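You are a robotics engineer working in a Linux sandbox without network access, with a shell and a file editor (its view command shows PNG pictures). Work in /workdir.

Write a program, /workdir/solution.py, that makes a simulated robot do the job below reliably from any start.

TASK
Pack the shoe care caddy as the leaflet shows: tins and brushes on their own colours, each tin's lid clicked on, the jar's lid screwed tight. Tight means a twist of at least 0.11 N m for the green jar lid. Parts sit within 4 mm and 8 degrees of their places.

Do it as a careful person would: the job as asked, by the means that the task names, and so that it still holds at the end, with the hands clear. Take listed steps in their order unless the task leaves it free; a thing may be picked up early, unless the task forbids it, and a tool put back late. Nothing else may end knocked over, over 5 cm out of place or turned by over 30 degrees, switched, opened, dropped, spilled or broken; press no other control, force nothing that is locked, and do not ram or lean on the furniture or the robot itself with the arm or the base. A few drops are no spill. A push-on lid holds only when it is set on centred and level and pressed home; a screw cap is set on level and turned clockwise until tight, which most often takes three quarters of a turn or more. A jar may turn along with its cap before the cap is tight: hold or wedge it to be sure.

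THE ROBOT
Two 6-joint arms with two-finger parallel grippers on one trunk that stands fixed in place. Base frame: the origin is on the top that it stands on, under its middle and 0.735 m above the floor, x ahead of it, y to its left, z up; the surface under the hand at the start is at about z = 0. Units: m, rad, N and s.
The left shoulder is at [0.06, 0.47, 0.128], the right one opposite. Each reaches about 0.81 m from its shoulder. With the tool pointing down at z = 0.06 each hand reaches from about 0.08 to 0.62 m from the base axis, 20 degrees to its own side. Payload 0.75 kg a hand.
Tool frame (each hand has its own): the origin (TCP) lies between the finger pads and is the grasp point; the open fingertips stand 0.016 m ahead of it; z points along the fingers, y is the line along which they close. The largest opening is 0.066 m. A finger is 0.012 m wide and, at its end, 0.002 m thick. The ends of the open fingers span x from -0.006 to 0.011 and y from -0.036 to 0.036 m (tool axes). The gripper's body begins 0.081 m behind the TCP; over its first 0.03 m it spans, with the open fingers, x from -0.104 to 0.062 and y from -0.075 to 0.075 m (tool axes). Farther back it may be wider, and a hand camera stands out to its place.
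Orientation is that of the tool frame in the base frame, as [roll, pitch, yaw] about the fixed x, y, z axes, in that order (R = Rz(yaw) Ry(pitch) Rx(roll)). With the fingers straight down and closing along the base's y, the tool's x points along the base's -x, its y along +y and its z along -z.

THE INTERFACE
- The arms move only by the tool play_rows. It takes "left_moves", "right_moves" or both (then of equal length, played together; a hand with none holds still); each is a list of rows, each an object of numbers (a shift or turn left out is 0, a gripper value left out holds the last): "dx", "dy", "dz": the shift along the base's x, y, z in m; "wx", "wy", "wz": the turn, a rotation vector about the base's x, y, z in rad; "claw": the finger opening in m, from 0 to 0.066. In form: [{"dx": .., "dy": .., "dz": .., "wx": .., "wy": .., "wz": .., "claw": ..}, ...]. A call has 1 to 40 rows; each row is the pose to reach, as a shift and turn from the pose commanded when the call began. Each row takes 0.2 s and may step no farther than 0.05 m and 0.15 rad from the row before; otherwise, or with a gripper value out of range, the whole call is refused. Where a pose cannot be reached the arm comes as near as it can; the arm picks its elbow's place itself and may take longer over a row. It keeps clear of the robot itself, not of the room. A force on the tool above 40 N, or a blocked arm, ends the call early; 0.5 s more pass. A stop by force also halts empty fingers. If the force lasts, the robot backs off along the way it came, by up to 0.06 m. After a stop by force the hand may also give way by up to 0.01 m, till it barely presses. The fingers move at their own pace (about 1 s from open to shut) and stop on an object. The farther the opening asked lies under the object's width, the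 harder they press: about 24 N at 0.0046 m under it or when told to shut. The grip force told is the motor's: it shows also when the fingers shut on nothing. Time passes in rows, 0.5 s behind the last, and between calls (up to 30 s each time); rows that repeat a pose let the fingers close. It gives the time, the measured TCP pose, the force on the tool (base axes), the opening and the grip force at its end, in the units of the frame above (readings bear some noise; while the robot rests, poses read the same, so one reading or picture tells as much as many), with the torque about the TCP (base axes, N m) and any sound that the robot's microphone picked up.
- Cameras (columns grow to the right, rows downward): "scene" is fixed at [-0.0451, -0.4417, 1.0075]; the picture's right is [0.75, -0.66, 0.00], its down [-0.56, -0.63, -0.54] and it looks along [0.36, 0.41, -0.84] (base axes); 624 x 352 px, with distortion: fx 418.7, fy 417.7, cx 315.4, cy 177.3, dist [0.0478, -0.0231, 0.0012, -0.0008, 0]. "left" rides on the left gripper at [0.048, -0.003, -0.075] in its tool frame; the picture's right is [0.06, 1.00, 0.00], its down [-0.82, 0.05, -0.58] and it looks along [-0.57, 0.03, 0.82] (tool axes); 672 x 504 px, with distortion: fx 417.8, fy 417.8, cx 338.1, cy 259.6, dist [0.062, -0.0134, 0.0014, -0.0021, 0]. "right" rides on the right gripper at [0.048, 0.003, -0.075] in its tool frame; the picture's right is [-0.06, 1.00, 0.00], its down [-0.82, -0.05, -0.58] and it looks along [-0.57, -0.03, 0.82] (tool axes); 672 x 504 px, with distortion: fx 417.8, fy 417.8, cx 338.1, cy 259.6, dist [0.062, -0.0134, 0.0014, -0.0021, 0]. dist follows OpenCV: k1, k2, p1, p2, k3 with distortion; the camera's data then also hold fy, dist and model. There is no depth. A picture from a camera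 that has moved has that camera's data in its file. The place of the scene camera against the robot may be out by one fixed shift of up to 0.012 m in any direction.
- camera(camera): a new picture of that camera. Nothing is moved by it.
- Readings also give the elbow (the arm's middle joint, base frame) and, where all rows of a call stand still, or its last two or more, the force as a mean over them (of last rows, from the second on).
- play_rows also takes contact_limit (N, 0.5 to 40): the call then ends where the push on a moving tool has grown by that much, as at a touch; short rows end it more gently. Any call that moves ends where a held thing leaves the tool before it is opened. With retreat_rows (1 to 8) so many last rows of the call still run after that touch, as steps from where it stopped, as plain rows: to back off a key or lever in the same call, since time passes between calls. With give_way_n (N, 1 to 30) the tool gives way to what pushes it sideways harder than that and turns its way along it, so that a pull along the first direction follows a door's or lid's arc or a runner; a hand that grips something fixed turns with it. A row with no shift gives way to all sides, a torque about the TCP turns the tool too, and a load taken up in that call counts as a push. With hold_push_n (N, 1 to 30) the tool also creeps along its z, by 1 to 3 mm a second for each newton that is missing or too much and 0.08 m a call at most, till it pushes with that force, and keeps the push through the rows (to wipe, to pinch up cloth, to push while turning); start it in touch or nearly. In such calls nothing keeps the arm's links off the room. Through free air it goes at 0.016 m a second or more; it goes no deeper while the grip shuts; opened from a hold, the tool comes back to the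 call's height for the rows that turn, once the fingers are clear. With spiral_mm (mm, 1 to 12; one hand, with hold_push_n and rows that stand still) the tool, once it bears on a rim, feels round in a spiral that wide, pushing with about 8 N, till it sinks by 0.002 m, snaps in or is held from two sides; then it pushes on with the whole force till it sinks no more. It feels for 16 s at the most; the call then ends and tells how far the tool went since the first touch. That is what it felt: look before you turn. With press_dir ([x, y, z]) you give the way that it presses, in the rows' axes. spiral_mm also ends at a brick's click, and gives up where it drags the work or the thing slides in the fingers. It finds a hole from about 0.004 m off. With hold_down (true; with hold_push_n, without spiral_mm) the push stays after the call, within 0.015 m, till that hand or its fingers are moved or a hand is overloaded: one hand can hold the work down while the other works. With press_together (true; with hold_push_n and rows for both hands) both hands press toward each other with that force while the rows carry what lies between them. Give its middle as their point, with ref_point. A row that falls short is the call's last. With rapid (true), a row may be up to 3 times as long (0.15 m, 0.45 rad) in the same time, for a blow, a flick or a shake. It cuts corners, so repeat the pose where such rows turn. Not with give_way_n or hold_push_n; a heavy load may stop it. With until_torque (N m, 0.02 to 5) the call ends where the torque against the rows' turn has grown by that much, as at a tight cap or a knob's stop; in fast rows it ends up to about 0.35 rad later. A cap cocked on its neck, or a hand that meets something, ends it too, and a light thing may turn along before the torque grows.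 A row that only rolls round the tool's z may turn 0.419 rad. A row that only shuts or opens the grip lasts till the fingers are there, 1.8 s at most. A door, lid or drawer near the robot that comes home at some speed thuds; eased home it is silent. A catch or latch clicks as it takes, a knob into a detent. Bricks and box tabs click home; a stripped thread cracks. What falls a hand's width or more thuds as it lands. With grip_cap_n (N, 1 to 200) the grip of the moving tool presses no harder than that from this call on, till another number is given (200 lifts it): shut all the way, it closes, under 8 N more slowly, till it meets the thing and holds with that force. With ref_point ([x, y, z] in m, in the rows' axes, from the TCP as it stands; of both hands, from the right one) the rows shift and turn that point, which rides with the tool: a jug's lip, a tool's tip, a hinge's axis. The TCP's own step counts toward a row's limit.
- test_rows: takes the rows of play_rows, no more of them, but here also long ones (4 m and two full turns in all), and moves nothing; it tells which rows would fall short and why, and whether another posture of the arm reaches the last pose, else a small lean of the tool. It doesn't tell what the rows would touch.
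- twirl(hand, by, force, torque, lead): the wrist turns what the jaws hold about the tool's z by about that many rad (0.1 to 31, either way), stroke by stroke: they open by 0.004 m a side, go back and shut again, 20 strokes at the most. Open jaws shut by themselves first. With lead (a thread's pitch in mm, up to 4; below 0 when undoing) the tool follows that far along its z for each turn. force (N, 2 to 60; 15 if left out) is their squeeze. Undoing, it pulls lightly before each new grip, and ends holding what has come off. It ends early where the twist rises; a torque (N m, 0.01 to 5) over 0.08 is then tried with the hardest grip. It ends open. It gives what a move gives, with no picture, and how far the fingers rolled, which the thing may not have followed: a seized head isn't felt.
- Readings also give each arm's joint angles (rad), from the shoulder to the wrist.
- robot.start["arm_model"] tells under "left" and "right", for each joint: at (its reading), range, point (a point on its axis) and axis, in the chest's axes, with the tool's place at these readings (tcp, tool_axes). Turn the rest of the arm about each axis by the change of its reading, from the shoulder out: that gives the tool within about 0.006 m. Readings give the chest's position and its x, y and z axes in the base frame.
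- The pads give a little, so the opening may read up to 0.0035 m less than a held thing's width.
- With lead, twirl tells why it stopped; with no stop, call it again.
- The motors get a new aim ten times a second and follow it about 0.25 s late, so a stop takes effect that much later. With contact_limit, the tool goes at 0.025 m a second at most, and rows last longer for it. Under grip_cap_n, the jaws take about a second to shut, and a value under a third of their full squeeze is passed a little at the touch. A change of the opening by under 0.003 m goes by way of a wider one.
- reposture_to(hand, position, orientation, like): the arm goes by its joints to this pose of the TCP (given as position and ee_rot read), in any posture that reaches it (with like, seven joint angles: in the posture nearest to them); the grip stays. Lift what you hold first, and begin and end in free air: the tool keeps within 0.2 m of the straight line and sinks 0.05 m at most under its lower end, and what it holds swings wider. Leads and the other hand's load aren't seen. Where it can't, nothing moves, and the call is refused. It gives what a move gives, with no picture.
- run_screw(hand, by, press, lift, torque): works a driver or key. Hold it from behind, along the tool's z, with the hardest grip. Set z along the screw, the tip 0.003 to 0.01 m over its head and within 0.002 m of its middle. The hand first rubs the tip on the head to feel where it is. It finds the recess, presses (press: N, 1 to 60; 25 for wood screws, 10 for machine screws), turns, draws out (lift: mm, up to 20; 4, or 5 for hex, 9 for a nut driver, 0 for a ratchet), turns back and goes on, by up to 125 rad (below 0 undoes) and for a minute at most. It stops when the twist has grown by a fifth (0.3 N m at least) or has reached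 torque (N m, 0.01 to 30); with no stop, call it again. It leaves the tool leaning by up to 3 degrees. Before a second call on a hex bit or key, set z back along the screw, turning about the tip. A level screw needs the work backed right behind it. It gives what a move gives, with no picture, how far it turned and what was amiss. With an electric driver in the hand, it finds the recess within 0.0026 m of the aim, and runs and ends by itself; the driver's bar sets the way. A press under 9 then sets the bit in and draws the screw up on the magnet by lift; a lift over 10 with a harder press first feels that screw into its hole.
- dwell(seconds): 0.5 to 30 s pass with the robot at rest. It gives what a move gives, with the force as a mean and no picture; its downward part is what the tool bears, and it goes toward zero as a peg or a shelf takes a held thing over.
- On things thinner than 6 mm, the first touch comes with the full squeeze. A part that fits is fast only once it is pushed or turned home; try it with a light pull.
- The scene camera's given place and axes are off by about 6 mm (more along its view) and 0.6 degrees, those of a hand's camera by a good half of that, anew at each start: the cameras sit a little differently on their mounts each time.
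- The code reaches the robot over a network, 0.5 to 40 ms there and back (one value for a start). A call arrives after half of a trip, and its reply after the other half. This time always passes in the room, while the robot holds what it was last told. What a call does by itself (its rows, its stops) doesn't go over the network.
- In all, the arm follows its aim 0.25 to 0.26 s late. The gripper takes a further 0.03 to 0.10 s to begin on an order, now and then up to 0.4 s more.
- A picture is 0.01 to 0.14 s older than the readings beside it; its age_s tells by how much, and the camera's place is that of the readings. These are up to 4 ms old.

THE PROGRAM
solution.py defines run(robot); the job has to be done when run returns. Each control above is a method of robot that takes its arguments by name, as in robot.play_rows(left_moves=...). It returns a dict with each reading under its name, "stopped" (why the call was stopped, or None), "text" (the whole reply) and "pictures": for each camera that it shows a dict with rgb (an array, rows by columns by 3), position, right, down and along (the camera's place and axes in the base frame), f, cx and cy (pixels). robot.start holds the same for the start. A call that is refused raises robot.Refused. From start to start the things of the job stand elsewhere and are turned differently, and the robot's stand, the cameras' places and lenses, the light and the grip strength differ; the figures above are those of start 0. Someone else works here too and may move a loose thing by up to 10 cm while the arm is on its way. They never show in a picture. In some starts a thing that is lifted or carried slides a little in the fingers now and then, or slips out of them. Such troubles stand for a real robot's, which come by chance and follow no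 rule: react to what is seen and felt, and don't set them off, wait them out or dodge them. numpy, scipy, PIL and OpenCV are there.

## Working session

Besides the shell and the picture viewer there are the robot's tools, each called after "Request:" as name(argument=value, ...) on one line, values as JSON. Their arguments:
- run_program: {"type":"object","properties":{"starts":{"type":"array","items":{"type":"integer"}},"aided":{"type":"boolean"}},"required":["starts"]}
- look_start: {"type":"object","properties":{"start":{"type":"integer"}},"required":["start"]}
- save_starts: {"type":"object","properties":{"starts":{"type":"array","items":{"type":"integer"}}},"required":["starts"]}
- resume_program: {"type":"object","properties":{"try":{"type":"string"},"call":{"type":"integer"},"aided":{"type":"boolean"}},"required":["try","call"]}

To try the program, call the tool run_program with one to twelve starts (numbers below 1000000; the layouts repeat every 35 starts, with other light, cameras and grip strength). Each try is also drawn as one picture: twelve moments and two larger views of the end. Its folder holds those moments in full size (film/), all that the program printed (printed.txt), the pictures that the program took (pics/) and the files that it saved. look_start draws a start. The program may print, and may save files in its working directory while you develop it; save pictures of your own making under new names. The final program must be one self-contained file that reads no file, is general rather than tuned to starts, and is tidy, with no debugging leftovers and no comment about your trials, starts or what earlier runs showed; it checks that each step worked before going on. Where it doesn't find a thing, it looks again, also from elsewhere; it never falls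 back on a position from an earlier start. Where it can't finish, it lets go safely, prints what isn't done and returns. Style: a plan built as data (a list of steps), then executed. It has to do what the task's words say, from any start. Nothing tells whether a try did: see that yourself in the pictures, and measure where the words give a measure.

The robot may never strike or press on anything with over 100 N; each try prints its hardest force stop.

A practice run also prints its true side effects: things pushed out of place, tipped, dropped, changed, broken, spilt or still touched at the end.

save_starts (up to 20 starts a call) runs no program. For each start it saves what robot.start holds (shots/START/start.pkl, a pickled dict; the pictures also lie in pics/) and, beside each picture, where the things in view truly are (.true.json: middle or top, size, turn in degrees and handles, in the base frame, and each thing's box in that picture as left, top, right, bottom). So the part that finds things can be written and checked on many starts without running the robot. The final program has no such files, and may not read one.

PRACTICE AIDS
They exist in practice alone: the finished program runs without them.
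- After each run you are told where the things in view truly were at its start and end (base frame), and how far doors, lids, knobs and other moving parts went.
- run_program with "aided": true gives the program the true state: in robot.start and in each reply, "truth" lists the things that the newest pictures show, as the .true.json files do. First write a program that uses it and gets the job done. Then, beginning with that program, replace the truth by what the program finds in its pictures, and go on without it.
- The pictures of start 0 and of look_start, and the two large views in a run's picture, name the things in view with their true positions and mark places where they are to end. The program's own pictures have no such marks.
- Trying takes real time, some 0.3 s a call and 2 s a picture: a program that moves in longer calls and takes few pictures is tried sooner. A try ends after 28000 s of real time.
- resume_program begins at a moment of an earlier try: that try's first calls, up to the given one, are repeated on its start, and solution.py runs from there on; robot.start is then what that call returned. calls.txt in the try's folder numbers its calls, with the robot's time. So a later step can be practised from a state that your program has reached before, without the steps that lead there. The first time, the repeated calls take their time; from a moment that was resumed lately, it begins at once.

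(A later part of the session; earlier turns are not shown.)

```bash
cd /workdir && cat src/e_vision.py src/f_find.py
```

```text
# ---------------------------------------------------------------- pictures

def spread(shift, turn):
    """Covariance of a pose that is in doubt by these amounts."""
    return np.diag(np.r_[np.broadcast_to(shift, 3), np.broadcast_to(turn, 3)] ** 2.0)


def picture_pose(picture):
    axes = np.array([picture['right'], picture['down'], picture['along']]).T
    return pose(picture['position'], spin(unspin(axes)))


class View:
    """A picture without lens distortion, the pose of its camera and the pixels that the hand leaves free."""

    def __init__(self, picture, eye):
        self.focus = np.array([picture['f'], picture.get('fy', picture['f'])])
        self.centre = np.array([picture['cx'], picture['cy']])
        self.size = np.array(picture['rgb'].shape[1::-1])
        lens = np.vstack([np.c_[np.diag(self.focus), self.centre], Z])
        maps = cv2.initUndistortRectifyMap(lens, np.array(picture.get('dist', [0] * 5), float), None, lens,
                                           tuple(self.size), cv2.CV_32FC1)
        self.rgb = cv2.remap(picture['rgb'], *maps, cv2.INTER_CUBIC, borderMode=cv2.BORDER_REPLICATE)
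        self.free = np.all([(part > 3) & (part < end - 4) for part, end in zip(maps, self.size)], 0)
        self.eye = eye

    def silhouette(self, points):
        return cv2.convexHull(np.rint(np.clip(self.project(points)[0], -9000, 9000)).astype(np.int32))

    def block(self, bodies):
        """Takes convex bodies, given by their corners, out of the free pixels."""
        mask = np.zeros(self.free.shape, np.uint8)
        for corners in bodies:
            cv2.fillConvexPoly(mask, self.silhouette(corners), 1)
        self.free &= cv2.dilate(mask, np.ones((15, 15), np.uint8)) == 0

    def first_gain(self):
        """The factors that make the lighter pixels look like the table."""
        pixels = self.rgb[self.free][::7].astype(float)
        low, high = np.percentile(pixels.sum(1), [82, 95])
        return 0.96 * np.array(PAINTS['table'][0]) / np.median(pixels[(pixels.sum(1) >= low) & (pixels.sum(1) <= high)], 0)

    def read_colours(self, gain):
        """Sorts the pixels, four at a time, by colour; until told better, bare table is expected everywhere."""
        self.colours = cv2.resize(self.rgb, None, fx=0.5, fy=0.5, interpolation=cv2.INTER_AREA)
        self.cells, self.usable = colour_cells(self.colours * np.float32(gain)), self.free[::2, ::2]
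        self.ground = LOG_GROUNDS[0][self.cells]
        self.depth = np.full(self.cells.shape, np.inf, np.float32)

    def layer(self, shape, frame):
        """The paint and the depth that a shape would show in each colour cell."""
        paints, depths = np.zeros(self.cells.shape, int), np.full(self.cells.shape, np.inf, np.float32)
        for part in shape.parts:
            pixels, depth = self.project(carry(frame, part.corners))
            low, high = (pixels.min(0), pixels.max(0) + 2) if depth.min() > 5 * MM else (0 * self.size, self.size)
            (left, top), (right, bottom) = (np.clip([low, high], 0, self.size) / 2).astype(int)
            if depth.max() < 0.02 or left == right or top == bottom:
                continue
            box, normals = np.s_[top:bottom, left:right], part.planes[:, :3] @ axes_of(frame).T
            heights = part.planes[:, 3] + normals @ (at(self.eye) - at(frame))
            rays = self.rays(2 * np.mgrid[left:right, top:bottom].T + 0.5).reshape(-1, 3)
            rates = np.float32(normals / -heights[:, None]) @ np.float32(rays.T)
            enter, leave = rates[heights > 0].min(0, initial=1e3), rates[heights < 0].max(0, initial=1e-3)
            hits = np.where(enter > leave, 1 / np.maximum(enter, 1e-3), np.inf).reshape(bottom - top, -1)
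            paints[box][hits < depths[box]] = part.paint
            depths[box] = np.minimum(depths[box], hits)
        return paints, depths

    def expect(self, shape, frame):
        """Enters a shape into what the picture is expected to show."""
        paints, depths = self.layer(shape, frame)
        front = depths < self.depth
        self.depth[front], self.ground[front] = depths[front], LOG_GROUNDS[paints[front], self.cells[front]]
        return paints, front

    def project(self, points):
        local = (points - at(self.eye)) @ axes_of(self.eye)
        return local[..., :2] / np.maximum(local[..., 2:], 5 * MM) * self.focus + self.centre, local[..., 2]

    def rays(self, pixels):
        flat = (pixels - self.centre) / self.focus
        return np.concatenate([flat, np.ones_like(flat[..., :1])], -1) @ axes_of(self.eye).T

    def shows(self, points):
        pixels, depth = self.project(points)
        cells = np.clip(np.rint(pixels), 0, self.size - 1).astype(int)
        inside = ((pixels > 3) & (pixels < self.size - 4)).all(-1) & (depth > 0.02)
        return inside & self.free[cells[..., 1], cells[..., 0]]

    def contour(self, shape, frame, others=()):
        """Visible edge points of a shape: places, pixels, normals in the picture, pixel lengths."""
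        rows = shape.outline(carry(inverse(frame), at(self.eye)[None])[0])
        points = carry(frame, rows[:, :3])
        keep = self.shows(points)
        for other, place in others:
            back = inverse(place)
            keep[keep] = ~other.hides(carry(back, points[keep]), carry(back, at(self.eye)[None])[0], 0.3 * MM)
        points, rows = points[keep], rows[keep]
        pixels = self.project(points)[0]
        step = self.project(points + rows[:, 3:6] @ axes_of(frame).T * 1e-4)[0] - pixels
        return points, pixels, unit(step[:, ::-1] * [1, -1]), size(step) * rows[:, 12] / 1e-4

    def nearest_edges(self, pixels, normals, reach):
        """How far along its normal each pixel finds an edge; nan where there is none."""
        steps = np.arange(-reach - 1.5, reach + 1.6, 0.5)
        spots = (pixels[:, None] + normals[:, None] * steps[:, None]).astype(np.float32)
        profile = sum(cv2.remap(self.rgb, spots + side * np.float32(normals[:, None, ::-1] * [1, -1]), None,
                                cv2.INTER_LINEAR).astype(np.float32) for side in (-1, 0, 1)) / 3
        profile = cv2.GaussianBlur(profile, (7, 1), 1.2)
        slope, steps = size(profile[:, 4:] - profile[:, :-4]) / 2, steps[3:-3]
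        before, here, after = slope[:, :-2], slope[:, 1:-1], slope[:, 2:]
        peaks = (here > before) & (here >= after) & (here > 3)
        merit = peaks * np.minimum(here, 14) * np.exp(-1.6 * (steps / reach) ** 2)
        pick = np.arange(len(pixels)), merit.argmax(1)
        fine = 0.25 * (before - after)[pick] / np.minimum((before - 2 * here + after)[pick], -1e-6)
        return np.where(merit[pick] > 0, steps[pick[1]] + fine, np.nan)

    def slopes(self, points, normals, pivot):
        """How many pixels edge points move along their normals under a twist about the pivot."""
        local = (points - at(self.eye)) @ axes_of(self.eye)
        flat = normals * self.focus / local[:, 2:]
        push = np.c_[flat, -(flat * local[:, :2]).sum(1) / local[:, 2]] @ axes_of(self.eye).T
        return np.c_[push, np.cross(points - pivot, push)]


def turned(frame, twist, pivot):
    return shifted(pose(axes=spin(twist[..., 3:])) @ shifted(frame, -pivot), pivot + twist[..., :3])


def fit_edges(views, shape, frame, doubt, others=(), pivot=None, reaches=(5, 3, 2, 2)):
    """Moves a shape until its edges lie on those of the pictures, as far as doubt allows.

    Returns the pose, what the pictures alone know of it (an information matrix) and the share of edges found.
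    """
    pivot = carry(frame, shape.middle[None])[0] if pivot is None else pivot
    prior, total, known, share = np.linalg.inv(doubt), np.zeros(6), np.zeros((6, 6)), 0.0
    for reach in reaches:
        rows = []
        for view in views:
            points, pixels, normals, lengths = view.contour(shape, turned(frame, total, pivot), others)
            if len(points) > 7:
                rows.append(np.c_[view.nearest_edges(pixels, normals, reach), lengths,
                                  view.slopes(points, normals, pivot + total[:3])])
        if not rows:
            break
        rows, step = np.vstack(rows), np.zeros(6)
        found, gaps, lengths, slopes = np.isfinite(rows[:, 0]), np.nan_to_num(rows[:, 0]), rows[:, 1], rows[:, 2:]
        for scale in reach * np.array([0.6, 0.3, 0.2]):
            weights = found * np.minimum(lengths / 8, 1) / (scale ** 2 + (gaps - slopes @ step) ** 2)
            known = slopes.T @ (slopes * weights[:, None]) / 3
            step = np.linalg.solve(known + prior, slopes.T @ (weights * gaps) / 3 - prior @ total)
        total = total + step
        share = lengths @ (found & (np.abs(gaps - slopes @ step) < 1)) / lengths.sum()
    return turned(frame, total, pivot), known, share


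# ---------------------------------------------------------------- colours

CELLS = (14, 32, 32)


def colour_cells(rgb):
    """Index of each colour in a table over lightness and two hues."""
    logs = np.log(np.minimum(rgb, 260) + np.float32(12))
    hues = np.arcsinh((logs[..., ::2] - logs[..., 1:2]) / 0.15) * 5.5 + 16
    light = np.clip((logs.mean(-1) - 2.9) * 5, 0, 13).astype(np.int32)
    hues = np.clip(hues, 0, 31).astype(np.int32)
    return (light * 32 + hues[..., 0]) * 32 + hues[..., 1]


def colour_chances(cells):
    counts = np.bincount(cells.ravel(), minlength=np.prod(CELLS)).reshape(CELLS)
    return gaussian_filter(counts / cells.size, 0.6, mode='nearest').ravel().astype(np.float32)


def paint_chances(colour, light, shade, gloss, tint, count=40000):
    """How a paint may look, in light and shadow and with white glints on it."""
    dice = np.random.default_rng(0)
    dim = dice.normal(0, light, (count, 1)) - shade * dice.exponential(1, (count, 1)) ** 1.5
    lit = (colour * np.exp(dim + dice.normal(0, tint, (count, 3)))) ** 2.2
    glint = gloss * dice.exponential(1, (count, 1)) ** 3 * np.array(GLINT) ** 2.2
    return colour_chances(colour_cells(np.abs((lit + glint) ** (1 / 2.2) + dice.normal(0, 1.5, (count, 3)))))


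CHANCES = np.array([paint_chances(*paint) for paint in PAINTS.values()])
LOG_CHANCES = np.log(CHANCES + 0.03 * CHANCES[0] + 1e-5)
TELLING = np.array([0.2 if name in ('white', 'grey') else 1.0 for name in PAINTS])
LOG_GROUNDS = np.log(CHANCES + 0.05 * CHANCES[0] + 0.3 * CHANCES[3:].mean(0) + 1e-5)
LOG_GROUNDS[0] = LOG_GROUNDS[[list(PAINTS).index(name) for name in ('any', 'table', 'white', 'black', 'soot')]].max(0)


def colour_match(view, shape, frames, count=160):
    """For each pose: by how much the cells it covers favour the shape over what else is expected, and their number."""
    pick = slice(0, None, len(shape.skin) // count + 1)
    local = (inverse(view.eye) @ frames).astype(np.float32)
    x, y, z = np.tensordot(local[:, :3], np.float32(np.c_[shape.skin[pick], np.ones(len(shape.skin))[pick]].T), 1) \
        .swapaxes(0, 1)
    depth = np.maximum(z, 0.01)
    facing = at(inverse(local)) @ shape.normals[pick].T - (shape.skin * shape.normals)[pick].sum(1)
    column, row = ((side / depth * np.float32(view.focus[i] / 2) + np.float32(view.centre[i] / 2 + 0.25))
                   .clip(0, view.size[i] // 2 - 1).astype(np.int32) for i, side in enumerate((x, y)))
    index = row * view.cells.shape[1] + column
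    odds = np.clip(LOG_CHANCES[shape.paints[pick], view.cells.take(index)] - view.ground.take(index), -2, 3)
    shown = view.usable.take(index) & (depth < view.depth.take(index) + 6 * MM) & (facing > 0)
    areas = shown * facing / depth ** 3 * (TELLING[shape.paints[pick]] * pick.step
                                           * (0.75 * shape.spacing * view.focus[0]) ** 2)
    return np.array([(odds * areas).sum(1), areas.sum(1)])


def colour_odds(view, shape, frame):
    """Like colour_match for one pose, but exact."""
    paints, depths = view.layer(shape, frame)
    front = (depths < view.depth) & view.usable
    odds, weights = LOG_CHANCES[paints[front], view.cells[front]] - view.ground[front], TELLING[paints[front]]
    return np.array([np.clip(odds, -2, 3) @ weights, weights.sum()])


def climb(merit, frame, doubt, pivot, rounds=8, count=300):
    """The pose of most merit within the doubt: draws poses, and narrows down on the best ones."""
    dice, mean, cloud = np.random.default_rng(0), np.zeros(6), doubt
    prior, best = np.linalg.inv(doubt), (-np.inf, frame)
    for _ in range(rounds):
        twists = np.vstack([mean, mean + dice.normal(size=(count, 6)) @ np.linalg.cholesky(cloud).T])
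        frames = turned(frame, twists, pivot)
        merits = np.where(((twists @ prior) * twists).sum(1) < 30, merit(frames), -np.inf)
        order = np.argsort(-merits)[:count // 10]
        best = max(best, (merits[order[0]], frames[order[0]]), key=lambda entry: entry[0])
        steps = twists[order] - mean
        mean, cloud = mean + steps.mean(0), 0.8 * steps.T @ steps / len(steps) + 0.15 * cloud
    return best
# ---------------------------------------------------------------- finding things

LEVEL = spread([3 * MM, 3 * MM, 0.2 * MM], [0.003, 0.003, 0.1])


def floor_at(points):
    """Height of the table, the mat or the caddy under points."""
    floor = np.zeros(points.shape[:-1])
    for part in CADDY.solids:
        low, high = part.corners.min(0), part.corners.max(0)
        floor = np.maximum(floor, high[2] * ((points > low) & (points < high))[..., :2].all(-1))
    return floor


def guesses(views, kind, count=2500):
    """Poses in which a thing would rest on the floor and put one of its paints on a pixel that asks for it."""
    dice, shape = np.random.default_rng(len(views)), kind.shape
    paints = np.unique(shape.paints)
    wants = np.array([[(cv2.blur(np.clip(LOG_CHANCES[paint, view.cells] - view.ground, -3, 3), (3, 3)) - 1).clip(0)
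                       * view.usable * (view.depth < 0.6) for paint in paints] for view in views])
    if not wants.any():
        return np.zeros((0, 4, 4))
    sums = np.cumsum(wants / (wants.sum((0, 2, 3), keepdims=True) + 100), dtype=float)
    seen, paint, row, column = np.unravel_index(np.searchsorted(sums, dice.random(count) * sums[-1]), wants.shape)
    axes = about(Z, dice.random(count) * 2 * np.pi) @ dice.choice(kind.rests, count)
    spots, rays = np.zeros((2, count, 3))
    for index, one in enumerate(paints):
        spots[paint == index] = dice.choice(shape.skin[shape.paints == one], (paint == index).sum())
    for index, view in enumerate(views):
        rays[seen == index] = view.rays(2.0 * np.c_[column, row][seen == index])
    spots, eyes = np.einsum('nij,nj->ni', axes, spots), np.array([at(view.eye) for view in views])[seen]
    heights, floor = spots[:, 2] - (axes[:, 2] @ shape.corners.T).min(1), MAT_TOP
    for _ in range(2):
        places = eyes + rays * ((floor + heights - eyes[:, 2]) / np.minimum(rays[:, 2], -0.05))[:, None] - spots
        floor = floor_at(places + axes @ shape.middle)
    return pose(places, axes)[(np.abs(places[:, :2]) < [0.39, 0.6]).all(1)]


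def facing(views, shape, frame, most=6):
    """The views that show a thing best."""
    points = carry(frame, shape.skin[::len(shape.skin) // 20])
    worth = np.array([view.shows(points).mean() / size(at(view.eye) - at(frame)) for view in views])
    return [views[index] for index in np.argsort(-worth)[:most] if worth[index] > 0.5]


def laid_flat(kind, frame):
    """The nearest pose in which a thing rests level on the floor, and which of its rests that is."""
    ups = kind.lows @ axes_of(frame).T
    nearest = ups[:, 2].argmax()
    up = ups[nearest]
    if kind.turns == ROUND:
        rests = kind.rests[:, 2, 2]
        level = rests[np.abs(rests - frame[2, 2]).argmin()]
        up = unit(Z - frame[2, 2] * frame[:3, 2]) * np.sqrt(1 - level ** 2) + level * frame[:3, 2]
    middle = carry(frame, kind.shape.middle[None])[0]
    flat = turned(frame, np.r_[0, 0, 0, np.cross(up, Z)], middle)
    return shifted(flat, (floor_at(middle) - carry(flat, kind.shape.corners)[:, 2].min()) * Z)


def tipped(shape, frame):
    """The pose that a thing takes when it tips off an edge under it; None if it would stay level."""
    tilts = np.multiply.outer(np.arange(0, 26) * DEG, [X, Y, -X, -Y]).reshape(-1, 3)
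    frames = turned(frame, np.c_[0 * tilts, tilts], carry(frame, shape.middle[None])[0])
    points = carry(frames, shape.edges[:, :3])
    rises = (floor_at(points) - points[..., 2]).max(1)
    best = (rises - 3 * MM * size(tilts)).argmin()
    return shifted(frames[best], rises[best] * Z) if size(tilts[best]) > 2.5 * DEG else None


class Sighting:
    """A pose fitted to the edges in pictures, and how well edges and colours bear it out."""

    def __init__(self, views, shape, frame, doubt, others, reaches=(7, 5, 3, 2, 2), pivot=None):
        self.views = views
        self.frame, self.known, self.share = fit_edges(views, shape, frame, doubt, others, pivot, reaches)
        odds, self.cells = sum(colour_odds(view, shape, self.frame) for view in views)
        self.odds = odds / (self.cells + 30)
        self.merit = self.share + 0.2 * min(self.odds, 5 * self.share)


def sight(views, kind, frame, others, spot=0.01, turn=0.4):
    """Fits a thing by its colours and then by its edges: level, tipped off an edge or, failing that, anyhow."""
    def fitted(frame, shift, tilt, turn):
        frame = climb(lambda frames: sum(colour_match(view, shape, frames, 150)[0] for view in views),
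                      frame, spread(shift, [tilt, tilt, turn]), carry(frame, shape.middle[None])[0], 7, 120)[1]
        return Sighting(views, shape, frame, spread(np.minimum(shift, 3 * MM), [tilt, tilt, 0.1]), others)

    shape = kind.shape
    tries = [fitted(frame, [spot, spot, 1e-4], 1e-3, turn)]
    frame = tipped(shape, tries[0].frame)
    if frame is not None:
        tries.append(fitted(frame, [3 * MM, 3 * MM, MM], 0.03, 0.1))
    best = max(tries, key=lambda sighting: sighting.merit)
    if best.share < 0.75:
        tries.append(fitted(best.frame, [4 * MM] * 3, 0.12, 0.15))
        tries[-1].merit -= 0.1
        tries.append(Sighting(views, shape, laid_flat(kind, tries[-1].frame), LEVEL, others))
    return max(tries, key=lambda sighting: sighting.merit)


def sightings(views, kind, others, count):
    """The likeliest few places and ways for a thing to lie."""
    def rate(frames):
        odds, cells = sum(colour_match(view, shape, frames, 60) for view in views)
        return odds / (cells + 5e4 * shape.reach ** 2)

    def apart(frames, frame):
        ends = np.outer([0, shape.high[2]], Z)
        return size(carry(frames, ends) - carry(frame, ends)).max(-1) > 0.02

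    shape, dice, seeds = kind.shape, np.random.default_rng(1), []
    if not views:
        return []
    frames = guesses(views, kind)
    for other, place in others:
        frames = frames[other.height(carry(inverse(place) @ frames, shape.middle[None])[:, 0]) > 0]
    merits = rate(frames) if len(frames) else np.zeros(1)
    while len(seeds) < 5 * count and merits.max() != 0 and np.isfinite(merits).any():
        seeds.append(frames[merits.argmax()])
        merits[~apart(frames, seeds[-1])] = -np.inf
    if not seeds:
        return []
    seeds = np.array(seeds)
    for reach in (1, 0.6, 0.3):
        twists = dice.normal(size=(len(seeds), 40, 6)) * [0.008, 0.008, 0, 0, 0, 0.4] * reach
        twists[:, 0] = 0
        frames = turned(seeds[:, None], twists, carry(seeds, shape.middle[None]))
        merits = rate(frames.reshape(-1, 4, 4)).reshape(len(seeds), -1)
        seeds, merits = frames[np.arange(len(seeds)), merits.argmax(1)], merits.max(1)
    found = []
    while len(found) < count and merits.max() > 0.1:
        frame = seeds[merits.argmax()]
        merits[~apart(seeds, frame)] = 0
        best = facing(views, shape, frame)
        if best:
            found.append(sight(best, kind, frame, others, 0.005, 0.2))
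            found[-1].merit -= 0.1 * (frame[2, 2] < 0.9)
    return found


def matched_gain(views):
    """The factors that bring one camera's colours of table, mat and caddy to those of their paints."""
    samples = {'table': [], 'mat': [], 'wood': []}
    for view in views:
        view.depth[:] = np.inf
        shown = np.zeros(view.cells.shape, int)
        for shape in (TABLE, LEAFLET, CADDY):
            paints, front = view.expect(shape, np.eye(4))
            shown[front] = paints[front]
        for name, colours in samples.items():
            colours.append(view.colours[(shown == list(PAINTS).index(name)) & view.usable & (view.depth < 0.55)][::7])
    return np.exp(np.mean([np.log(0.935 * np.array(PAINTS[name][0]) / np.median(np.vstack(colours), 0))
                           for name, colours in samples.items()], 0))
```

```bash
cd /workdir && cat src/g_cell.py src/h_pack.py
```

```text
# ---------------------------------------------------------------- the work cell

class Trouble(Exception):
    """A step did not go as meant; it may be tried anew."""


# Sights for the right hand, mirrored for the left: x and y of the aim (mm), distance (m), heading and tilt (degrees).
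SURVEY = [(0, 0, 0.38, 20, 30), (0, 0, 0.33, 90, 30), (0, -80, 0.3, -20, 25), (0, -50, 0.3, 50, 50),
          (-120, -100, 0.3, 130, 25), (0, -200, 0.36, -70, 25), (130, -50, 0.3, 60, 25), (-110, -400, 0.37, 0, 10),
          (170, -400, 0.36, 0, 25), (-90, -420, 0.36, -115, 30), (-200, -120, 0.34, 40, 5), (120, -370, 0.33, -60, 20)]
SWEEP = [(x, y, 0.28, heading, 20) for x, heading in ((-280, 120), (-120, -90), (60, -40), (240, 0))
         for y in (-70, -260, -450) if x < 200 or y < -100]


class Cell:
    """The two arms, what is known of the room around them, and moving and looking in it."""

    def __init__(self, robot):
        self.robot = robot
        self.arms = [Arm(robot, side) for side in ('left', 'right')]
        self.things, self.views = parts_list(), []

    def other(self, arm):
        return self.arms[arm is self.arms[0]]

    def furniture(self):
        feet = [arm.model.base * [1, 1, 0] for arm in self.arms]
        return [(shape, np.eye(4)) for shape in (TABLE, WALLS, LEAFLET, CADDY)] \
            + [(POLE, pose(np.mean(feet, 0) - 0.06 * X))] + [(PEDESTAL, pose(foot)) for foot in feet]

    def standing(self, without=None):
        return [(thing.shape, thing.frame) for thing in self.things if thing.frame is not None and thing is not without]

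    def screens(self, without=None):
        """What may hide a thing."""
        return [(LEAFLET, np.eye(4)), (CADDY, pose(-0.5 * MM * Z))] + self.standing(without)

    def missing(self):
        return [thing for thing in self.things if thing.frame is None and all(arm.held is not thing for arm in self.arms)]

    def fog(self):
        """The layer in which a loose thing may stand where it is not known to."""
        held = [arm.held for arm in self.arms]
        tops = [thing.shape.high[2] for thing in self.things[1:] if not thing.packed and thing not in held]
        return FOG, pose((max(tops, default=0) + MAT_TOP) * Z)

    # ------------------------------------------------------------ moving

    def gaps(self, arm, q, hand, without=None, extra=()):
        """Room left at each posture: to each body and, last, to the other arm."""
        centres, radii = body_balls(arm, q, hand)
        other = self.other(arm)
        other_centres, other_radii = body_balls(other, other.q, hand_balls(WIDE))
        return np.c_[gaps_to(self.furniture() + self.standing(without) + list(extra), centres, radii),
                     gap_between(centres, radii, other_centres[0], other_radii)]

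    def route(self, arm, goal, hand):
        """A clear way by the joints to a posture: up, across above the fog, and down; None if there is none."""
        start = arm.q
        needed = np.minimum(self.gaps(arm, [start, goal], hand) - 2 * MM, 0.02)

        def clear(path):
            past = np.minimum(stride(path[:, None], np.array([start, goal])), 0.1)
            least = (needed + 0.15 * np.maximum(past - 0.02, 0)[..., None]).min(1)
            return (self.gaps(arm, path, hand) >= np.minimum(least, 0.018)).all()

        def ways_out(q):
            tool = arm.tool(q)
            ways = [[q], [q, q - [0, 0.2, 0, 0, 0, 0]], [q, q - [0, 0.3, 0.25, 0, 0, 0]]]
            ways += [[q, *arm.line(tool, shifted(tool, rise * Z), 0.05)] for rise in (0.03, 0.06, 0.1, 0.15)]
            ways += [way + [end] for way in ways[::2] for end in (np.r_[q[0], arm.rest[1:]], arm.rest)]
            return [way for way in ways if np.isfinite(strain(arm, np.array(way[1:]).reshape(-1, 6))).all()
                    and clear(through([q] + way, 0.01))]

        ups, downs = ways_out(start), ways_out(goal)
        pairs = sorted(((up, down[::-1]) for up in ups for down in downs),
                       key=lambda pair: stride(np.vstack(pair)[1:], np.vstack(pair)[:-1]).sum())
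        for up, down in pairs:
            across = through([up[-1], down[0]], 0.012)
            if (len(across) < 4 or gaps_to([self.fog()], *body_balls(arm, across, hand)).min() > 0.01) and clear(across):
                return through(up + down, 0.03)
        return None

    def hand(self, arm, opening=None):
        """Balls round the gripper and what it holds."""
        hand, thing = hand_balls(arm.opening if opening is None else opening), arm.held
        if thing is None:
            return hand
        points = carry(arm.grip, thing.shape.edges[::len(thing.shape.edges) // 80 + 1, :3])
        return np.vstack([hand, np.c_[points, np.full(len(points), MM)]])

    def travel(self, arm, goal, claw=None):
        path = self.route(arm, goal, self.hand(arm, max(claw or 0, arm.opening))) if np.isfinite(goal).all() else None
        if path is None:
            raise Trouble('no clear way')
        arm.drift = np.eye(4)
        stopped = arm.follow(path, claw=claw)
        if stopped:
            raise Trouble(stopped)

    def glide(self, arm, tool, step=6 * MM, **options):
        """Moves the tool along a straight line."""
        path = arm.line(arm.tool(), tool, step)
        stopped = arm.follow(path, **options) if np.isfinite(path).all() else 'out of reach'
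        if stopped:
            raise Trouble(stopped)

    def park(self, arm):
        if stride(arm.q, arm.rest) > 0.03:
            self.travel(arm, arm.rest)

    # ------------------------------------------------------------ looking

    def vantage(self, arm, target, distance, heading, tilt):
        """A free posture from which the hand camera sees the target about as wished; None if there is none."""
        grid = np.mgrid[-9:9, -2:3, -1:3].reshape(3, -1).T
        headings, tilts = (heading + 20 * grid[:, 0]) * DEG, (tilt + 10 * grid[:, 1]) * DEG
        ray = axes_of(arm.model.mount) @ unit([0, -0.12, 1])
        axes = tool_axes(headings, tilts - np.arctan2(-ray[0], ray[2]))
        offsets = at(arm.model.mount) + np.outer(distance + 0.04 * grid[:, 2], ray)
        q = arm.solve(pose(target - np.einsum('nij,nj->ni', axes, offsets), axes))
        cost = strain(arm, q) + grid ** 2 @ [0.25, 0.3, 0.3]
        order = np.argsort(cost)[:max(np.isfinite(cost).sum(), 1)]
        extra = [self.fog()] if self.missing() else []
        free = order[self.gaps(arm, np.nan_to_num(q[order]), hand_balls(WIDE), extra=extra).min(1) > 0.02]
        return q[free[0]] if len(free) and np.isfinite(cost[free[0]]) else None

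    def snap(self, arm):
        """Takes a picture, and learns from the caddy in it where the camera is."""
        picture = self.robot.camera(camera=arm.side)['pictures'][arm.side]
        expected, doubt = arm.model.expect(arm.q)
        view = View(picture, expected)
        tool = expected @ inverse(arm.model.mount)
        view.block([carry(tool, (corners + Y * arm.opening / 2) * [1, side, 1]) for corners in FINGER for side in (1, -1)])
        if arm.gain is None:
            arm.gain = view.first_gain()
        view.read_colours(arm.gain)
        slopes = view.slopes(np.tile(view.rays(view.centre) * 0.3 + at(expected), (2, 1)), np.eye(2), at(expected))
        blur = np.sqrt(np.trace(slopes @ doubt @ slopes.T))
        others = self.standing() + ([(arm.held.shape, tool @ arm.grip)] if arm.held else [])
        for attempt in range(4 if blur > 4 else 1):
            frame = np.eye(4)
            if blur > 4:
                frame = climb(lambda frames: colour_match(view, CADDY, frames, 1500)[0], frame, doubt * (1 + attempt),
                              at(expected), 12, 200)[1]
            frame, known, share = fit_edges([view], CADDY, frame, 2 * doubt, others, at(expected),
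                                            (12, 8, 8, 5, 3, 2, 2)[2 * (blur < 2):])
            if share > 0.75:
                view.eye = inverse(frame) @ expected
                arm.model.learn(arm.q, view.eye, known)
                break
        view.arm, view.share = arm, share
        arm.drift = view.eye @ inverse(arm.model.expect(arm.q)[0])
        return view

    def look(self, arm, without=None):
        """A view with all known things but one entered; those that have plainly left their place are given up."""
        view = self.snap(arm)
        for body in self.furniture():
            view.expect(*body)
        known = [thing for thing in self.things if thing.frame is not None and thing is not without]
        for thing in sorted(known, key=lambda thing: size(at(thing.frame) - at(view.eye))):
            odds, cells = colour_odds(view, thing.shape, thing.frame)
            if not (thing.packed or arm.held or without) and cells > 1.5e5 * thing.shape.reach ** 2 and odds < -0.8 * cells:
                thing.lose()
            else:
                view.expect(thing.shape, thing.frame)
        return view

    def inspect(self, sights):
        """Views from these sights (arm, target, distance, heading, tilt), as far as they can be had."""
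        views = []
        for arm, *sight in sights:
            self.park(self.other(arm))
            q = self.vantage(arm, *sight)
            if q is not None and self.route(arm, q, hand_balls(WIDE)) is not None:
                self.travel(arm, q, WIDE)
                views.append(self.look(arm))
        return views

    def tour(self, sights):
        return self.inspect([(arm, np.array([x, y * side, 30]) * MM, distance, heading * side, tilt)
                             for arm, side in zip(self.arms, (-1, 1)) for x, y, distance, heading, tilt in sights])

    def around(self, place, distance, turns):
        """Views of a place from several sides, by the nearer arm."""
        arm = min(self.arms, key=lambda arm: size(place - arm.model.base))
        heading = np.arctan2(*(place - arm.model.base)[1::-1]) / DEG
        return self.inspect([(arm, place, distance, heading + turn, 25) for turn in turns])

    def survey(self):
        """Gets to know both arms and their cameras' colours, and takes first views of the whole table."""
        views = self.tour(SURVEY)
        for arm in self.arms:
            own = [view for view in views if view.arm is arm]
            if len(arm.model.sights) < 4:
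                raise Trouble('the caddy is not in sight')
            arm.gain = matched_gain(own)
            for view in own:
                view.read_colours(arm.gain)
                for body in self.furniture():
                    view.expect(*body)
        return views

    def recognise(self, views, least, count):
        """Enters the missing things that the views bear out; returns the best doubtful sighting of each kind."""
        found = [(sighting, kind) for kind in dict.fromkeys(thing.kind for thing in self.missing())
                 for sighting in sightings(views, kind, self.screens(), count)]
        doubtful = {}
        for sighting, kind in sorted(found, key=lambda entry: -entry[0].merit):
            thing = next((thing for thing in self.missing() if thing.kind is kind), None)
            odds = sum(colour_odds(view, kind.shape, sighting.frame)[0] for view in sighting.views)
            if thing is None or odds < 0.6 * sighting.odds * sighting.cells:
                continue
            if sighting.merit < least:
                doubtful.setdefault(kind, sighting)
                continue
            thing.frame = sighting.frame
            for view in views:
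                view.expect(thing.shape, thing.frame)
        return [sighting for kind, sighting in doubtful.items() if any(thing.kind is kind for thing in self.missing())]

    def locate(self, views=()):
        """Looks for whatever is missing: where it last was, then all over the table, closer at each hint."""
        views = list(views)
        hints = [thing.last_seen for thing in self.missing() if thing.last_seen is not None]
        tours = [lambda: [view for hint in hints for view in self.around(hint * [1, 1, 0], 0.32, (-50, 50))],
                 lambda: self.tour(SWEEP), lambda: self.tour(SURVEY)]
        for tour in tours:
            if not self.missing():
                return
            views += tour()
            self.recognise(views, 1.05, 3)
            for sighting in self.recognise(views, 0.9, 4):
                if sighting.merit > 0.4:
                    views += self.around(at(sighting.frame), 0.24, (-60, 40))
            self.recognise(views, 0.75, 6)
# ---------------------------------------------------------------- handling things

STANDOFF, LIFT, HOVER = 0.045, 0.045, 0.003
RELAY_COST = 0.9


def gape(width):
    """How far the fingers open to go round a width."""
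    return min(width + 0.022, WIDE)


def squared(kind, frame):
    """A round thing's pose, turned about its own axis till its y is level."""
    if kind.turns < ROUND or frame[2, 2] > 0.999:
        return frame
    return frame @ pose(axes=about(Z, np.arctan2(frame[2, 1], frame[2, 0])))


def misfit(thing, frame, goal):
    """The shift of a thing's foot and the turn that would bring it to its goal, or to the nearest twin of that."""
    twists = twist_between(frame, goal @ thing.kind.twins)
    twist = twists[size(twists[:, 3:]).argmin()]
    if thing.kind.turns == ROUND:
        twist[3:] -= (twist[3:] @ goal[:3, 2]) * goal[:3, 2]
    return twist


class Handler(Cell):
    """Plans how a thing gets to its place, takes it and sets it down."""

    def costs(self, arm, thing, frames, lift, grips, widths):
        """What it costs to take or leave a thing at each pose by each grip, and the tool's best pose for that."""
        tools = frames[:, None, None] @ thing.kind.twins[:, None] @ grips
        lean = np.arccos(np.clip(-tools[..., 2, 2], -1, 1))
        cost = np.where((lean < 1.65) & (np.abs(tools[..., 2, 1]) < 0.45), lean ** 2, np.inf)
        cost += np.maximum(tools[..., 2, 0], 0)
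        for width in np.unique(widths):
            pick = np.isfinite(cost) & (widths == width)
            if not pick.any():
                continue
            q = arm.solve(np.stack([tools[pick], shifted(tools[pick], lift * Z), tools[pick] @ pose(-STANDOFF * Z)], 1))
            extra = np.where(np.ptp(q, axis=1).max(1) < 0.9, strain(arm, q).max(1), np.inf)
            able = np.isfinite(extra)
            if able.any():
                gaps = self.gaps(arm, q[able].reshape(-1, 6), hand_balls(gape(width)), thing)
                gaps = gaps.reshape(able.sum(), 3, -1).min(1)
                extra[able] += np.where(gaps.min(1) > 0, 0.5 * (np.maximum(1 - gaps / 0.016, 0) ** 2).sum(1), np.inf)
            cost[pick] += extra
        return cost.min(1), np.take_along_axis(tools, cost.argmin(1)[:, None, :, None, None], 1)[:, 0]

    def spots(self, thing, near, count=9):
        """Poses in which a thing may be put down for a while: on clear, level ground between the arms or near by."""
        shape, kind = thing.shape, thing.kind
        places = np.mgrid[-0.27:0.2:0.015, -0.48:0.48:0.02, 0:1].reshape(3, -1).T
        places[:, 2] = floor_at(places)
        bodies = self.furniture()[1:] + self.standing(thing)
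        room = np.min([other.height(carry(inverse(frame), places + height * Z))
                       for other, frame in bodies if other is not CADDY for height in (0.005, 0.025)]
                      + [part.height(places * [1, 1, 0] + 0.028 * Z) for part in CADDY.solids[1:]], 0)
        brink = np.abs(size(np.abs(places - [0.009, 0, 0])[:, :2].__sub__([0.16, 0.44]).clip(0))
                       + (np.abs(places - [0.009, 0, 0])[:, :2] - [0.16, 0.44]).max(1).clip(None, 0))
        frames = []
        for rest in kind.rests[kind.rests[:, 2, 2] > -0.5]:
            body = (shape.corners - shape.middle) @ rest.T
            span, foot = (size(part[:, :2]).max() for part in (body, body[body[:, 2] < body[:, 2].min() + 3 * MM]))
            cost = np.where((room > span + 0.01) & (brink > foot + 0.006), -4 * np.minimum(room - span, 0.06), np.inf)
            cost += np.minimum(np.abs(places[:, 1]), 0.1 + size(places - near) / 2) + np.abs(places[:, 0] + 0.17) / 3
            yaws = 1 if kind.turns == ROUND and rest[2, 2] > 0.5 else 12 // (kind.turns if rest[2, 2] > 0.5 else 1)
            axes = about(Z, np.arange(yaws) * 30 * DEG) @ rest
            for _ in range(count if yaws < 12 else count // 2):
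                if np.isfinite(cost.min()):
                    place = places[cost.argmin()]
                    frames += list(pose(place - body[:, 2].min() * Z - axes @ shape.middle, axes))
                    cost[size(places - place) < 0.06] = np.inf
        return np.array(frames).reshape(-1, 4, 4)

    def first_leg(self, thing):
        """The start of the cheapest way home, direct or with stops: arm, width, the tool's pose, and the stop if any."""
        kind = thing.kind

        def both(frames, lift):
            parts = [self.costs(arm, thing, frames, lift, kind.grips, kind.widths) for arm in self.arms]
            return np.hstack([cost + kind.costs for cost, _ in parts]), np.hstack([tools for _, tools in parts])

        (take,), (tools,) = both(thing.frame[None], LIFT)
        (leave,), _ = both(thing.home[None], thing.depth + 0.012)
        if thing.under is not None:
            leave += np.tile(np.where(kind.grips[:, 2, 2] < -0.99, 0, 1 if kind is not JAR_LID else np.inf), 2)
        total, stop = take + leave, [None] * len(take)
        spots = self.spots(thing, at(thing.frame)) if (total - take).min() > 0 and total.min() > RELAY_COST + 0.4 else []
        if len(spots):
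            stay = both(spots, LIFT)[0]
            onward = leave
            for _ in range(3):
                via = stay + (stay + onward).min(1, keepdims=True) + RELAY_COST
                onward = np.minimum(leave, via.min(0))
            total = take + onward
            stop = [None if leave[grip] <= onward[grip] else spots[via[:, grip].argmin()] for grip in range(len(take))]
        grip = total.argmin()
        if not np.isfinite(total[grip]):
            return None
        return self.arms[grip // len(kind.grips)], kind.widths[grip % len(kind.grips)], tools[grip], stop[grip], total[grip]

    def refit(self, arm, thing):
        """Looks at a standing thing from close by and corrects its pose; gives it up if it is not there."""
        view, others = self.look(arm, thing), self.screens(thing)
        doubt = spread([3 * MM, 3 * MM, 1.5 * MM], [0.04, 0.04, 0.06])
        seen = Sighting([view], thing.shape, thing.frame, doubt, others, (12, 8, 5, 3, 2))
        if seen.share < 0.65:
            pivot = carry(thing.frame, thing.shape.middle[None])[0]
            frame = climb(lambda frames: colour_match(view, thing.shape, frames, 400)[0], thing.frame, 4 * doubt, pivot)[1]
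            again = Sighting([view], thing.shape, frame, doubt, others, (12, 8, 5, 3, 2))
            seen = again if again.merit > seen.merit + 0.05 else seen
        note('refit', thing, view, seen, thing.frame)
        if seen.share < 0.35 or seen.odds < -0.5:
            thing.lose()
            raise Trouble(thing.name + ' is not where it was')
        thing.frame = seen.frame

    def refit_held(self, arm):
        """Looks at the held thing and corrects how it sits in the fingers; returns its pose."""
        thing = arm.held
        if arm.opening < arm.width - 0.006 or arm.opening < 0.0012:
            raise Trouble(thing.name + ' is not in the fingers')
        view, tool = self.look(arm), arm.tool()
        axes, pivot = np.kron(np.eye(2), axes_of(tool)), carry(tool, PAD[None])[0]
        doubt = axes @ spread([2 * MM, 0.5 * MM, 2 * MM], [0.02, 0.08, 0.02]) @ axes.T
        seen = Sighting([view], thing.shape, tool @ arm.grip, doubt, self.screens(), (16, 10, 7, 5, 3, 2), pivot)
        if seen.share < 0.6:
            wide = axes @ spread([6 * MM, 0.5 * MM, 6 * MM], [0.02, 0.25, 0.02]) @ axes.T
            frame = climb(lambda frames: colour_match(view, thing.shape, frames, 600)[0], tool @ arm.grip, wide, pivot)[1]
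            again = Sighting([view], thing.shape, frame, doubt, self.screens(), (16, 10, 7, 5, 3, 2), pivot)
            seen = again if again.merit > seen.merit + 0.05 else seen
        note('held', thing, view, seen, tool @ arm.grip)
        arm.grip = inverse(tool) @ seen.frame
        return seen.frame

    def take(self, arm, thing, width, tool):
        hold = inverse(thing.frame) @ tool
        self.park(self.other(arm))
        self.travel(arm, arm.solve(tool @ pose(-STANDOFF * Z)), gape(width))
        self.refit(arm, thing)
        change = misfit(thing, tool @ inverse(hold), thing.frame)
        tool = nudge(tool @ inverse(hold), change) @ hold
        if size(change[:3]) > 0.012 or size(change[3:]) > 0.2:
            raise Trouble(thing.name + ' has shifted')
        self.glide(arm, tool @ pose(-0.022 * Z))
        self.glide(arm, tool, 4 * MM)
        for _ in range(2):
            if size(at(tool) - at(arm.tool())) > 1.5 * MM:
                arm.inch(at(arm.tool()), at(tool) - at(arm.tool()))
        note('at grip', twist_between(tool, arm.tool()) * 1e3)
        arm.claw(0)
        slip = twist_between(tool, arm.tool())
        closing = tool[:3, 1]
        centred = nudge(tool, np.r_[(slip[:3] @ closing) * closing, slip[3:] - (slip[3:] @ closing) * closing])
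        arm.held, arm.width, arm.grip = thing, width, inverse(arm.tool()) @ centred @ inverse(hold)
        thing.lose()
        note('closed', arm.opening * 1e3, width * 1e3, arm.reply[arm.side + '_grip_force'])
        self.glide(arm, shifted(arm.tool(), LIFT * Z))
        self.refit_held(arm)

    def line_up(self, arm, goal, height, within):
        """Brings the held thing to this height over its goal, in line with it."""
        thing, frame = arm.held, arm.tool() @ arm.grip
        for attempt in range(6):
            miss = misfit(thing, frame, shifted(goal, height * Z))
            note('line up', miss * 1e3)
            if size(miss[3:]) > 0.025 or size(miss[:2]) > 3 * MM or abs(miss[2]) > 5 * MM:
                self.glide(arm, nudge(frame, miss) @ inverse(arm.grip), 3 * MM)
            elif size(miss[:2]) > within or abs(miss[2]) > 2 * MM:
                arm.inch(at(frame), miss[:3] * [1, 1, abs(miss[2]) > 1.2 * MM])
            else:
                break
            frame = self.refit_held(arm)
        return frame

    def set_down(self, arm, goal, depth):
        """Sets the held thing on its goal, which lies so deep under a rim."""
        thing = arm.held
        (cost,), (tools,) = self.costs(arm, thing, goal[None], depth + 0.012, inverse(arm.grip)[None], np.array([arm.width]))
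        if not np.isfinite(cost[0]):
            raise Trouble('the grip does not suit the place')
        self.travel(arm, arm.solve(shifted(tools[0], (depth + 0.018) * Z)))
        self.refit_held(arm)
        for attempt in range(6):
            frame = self.line_up(arm, goal, depth + HOVER, 0.45 * MM if depth else 3 * MM)
            if depth:
                miss = misfit(thing, frame, shifted(goal, (depth - 4.5 * MM) * Z))
                arm.inch(at(frame), miss[:3], touching=True)
                frame = self.refit_held(arm)
                note('entered', misfit(thing, frame, goal) * 1e3)
            if not depth or frame[2, 3] - goal[2, 3] < depth - 1.5 * MM:
                self.glide(arm, nudge(frame, misfit(thing, frame, shifted(goal, -MM * Z))) @ inverse(arm.grip), 3 * MM,
                           touching=True)
                frame = self.refit_held(arm)
                miss = misfit(thing, frame, goal)
                note('down', miss * 1e3)
                if abs(miss[2]) < 3 * MM or not depth:
                    return
            self.glide(arm, shifted(arm.tool(), (goal[2, 3] + depth + 0.005 - frame[2, 3]) * Z), 3 * MM)
            self.refit_held(arm)
        raise Trouble(thing.name + ' does not go in')

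    def let_go(self, arm):
        thing = arm.held
        thing.frame, arm.held = arm.tool() @ arm.grip, None
        arm.claw(gape(arm.width))
        self.glide(arm, arm.tool() @ pose(-STANDOFF * Z))
        self.refit(arm, thing)

    def at_home(self, thing):
        miss = misfit(thing, thing.frame, thing.home)
        return size(miss[:2]) < 2.5 * MM and abs(miss[2]) < 3 * MM and size(miss[3:]) < 5.5 * DEG
```

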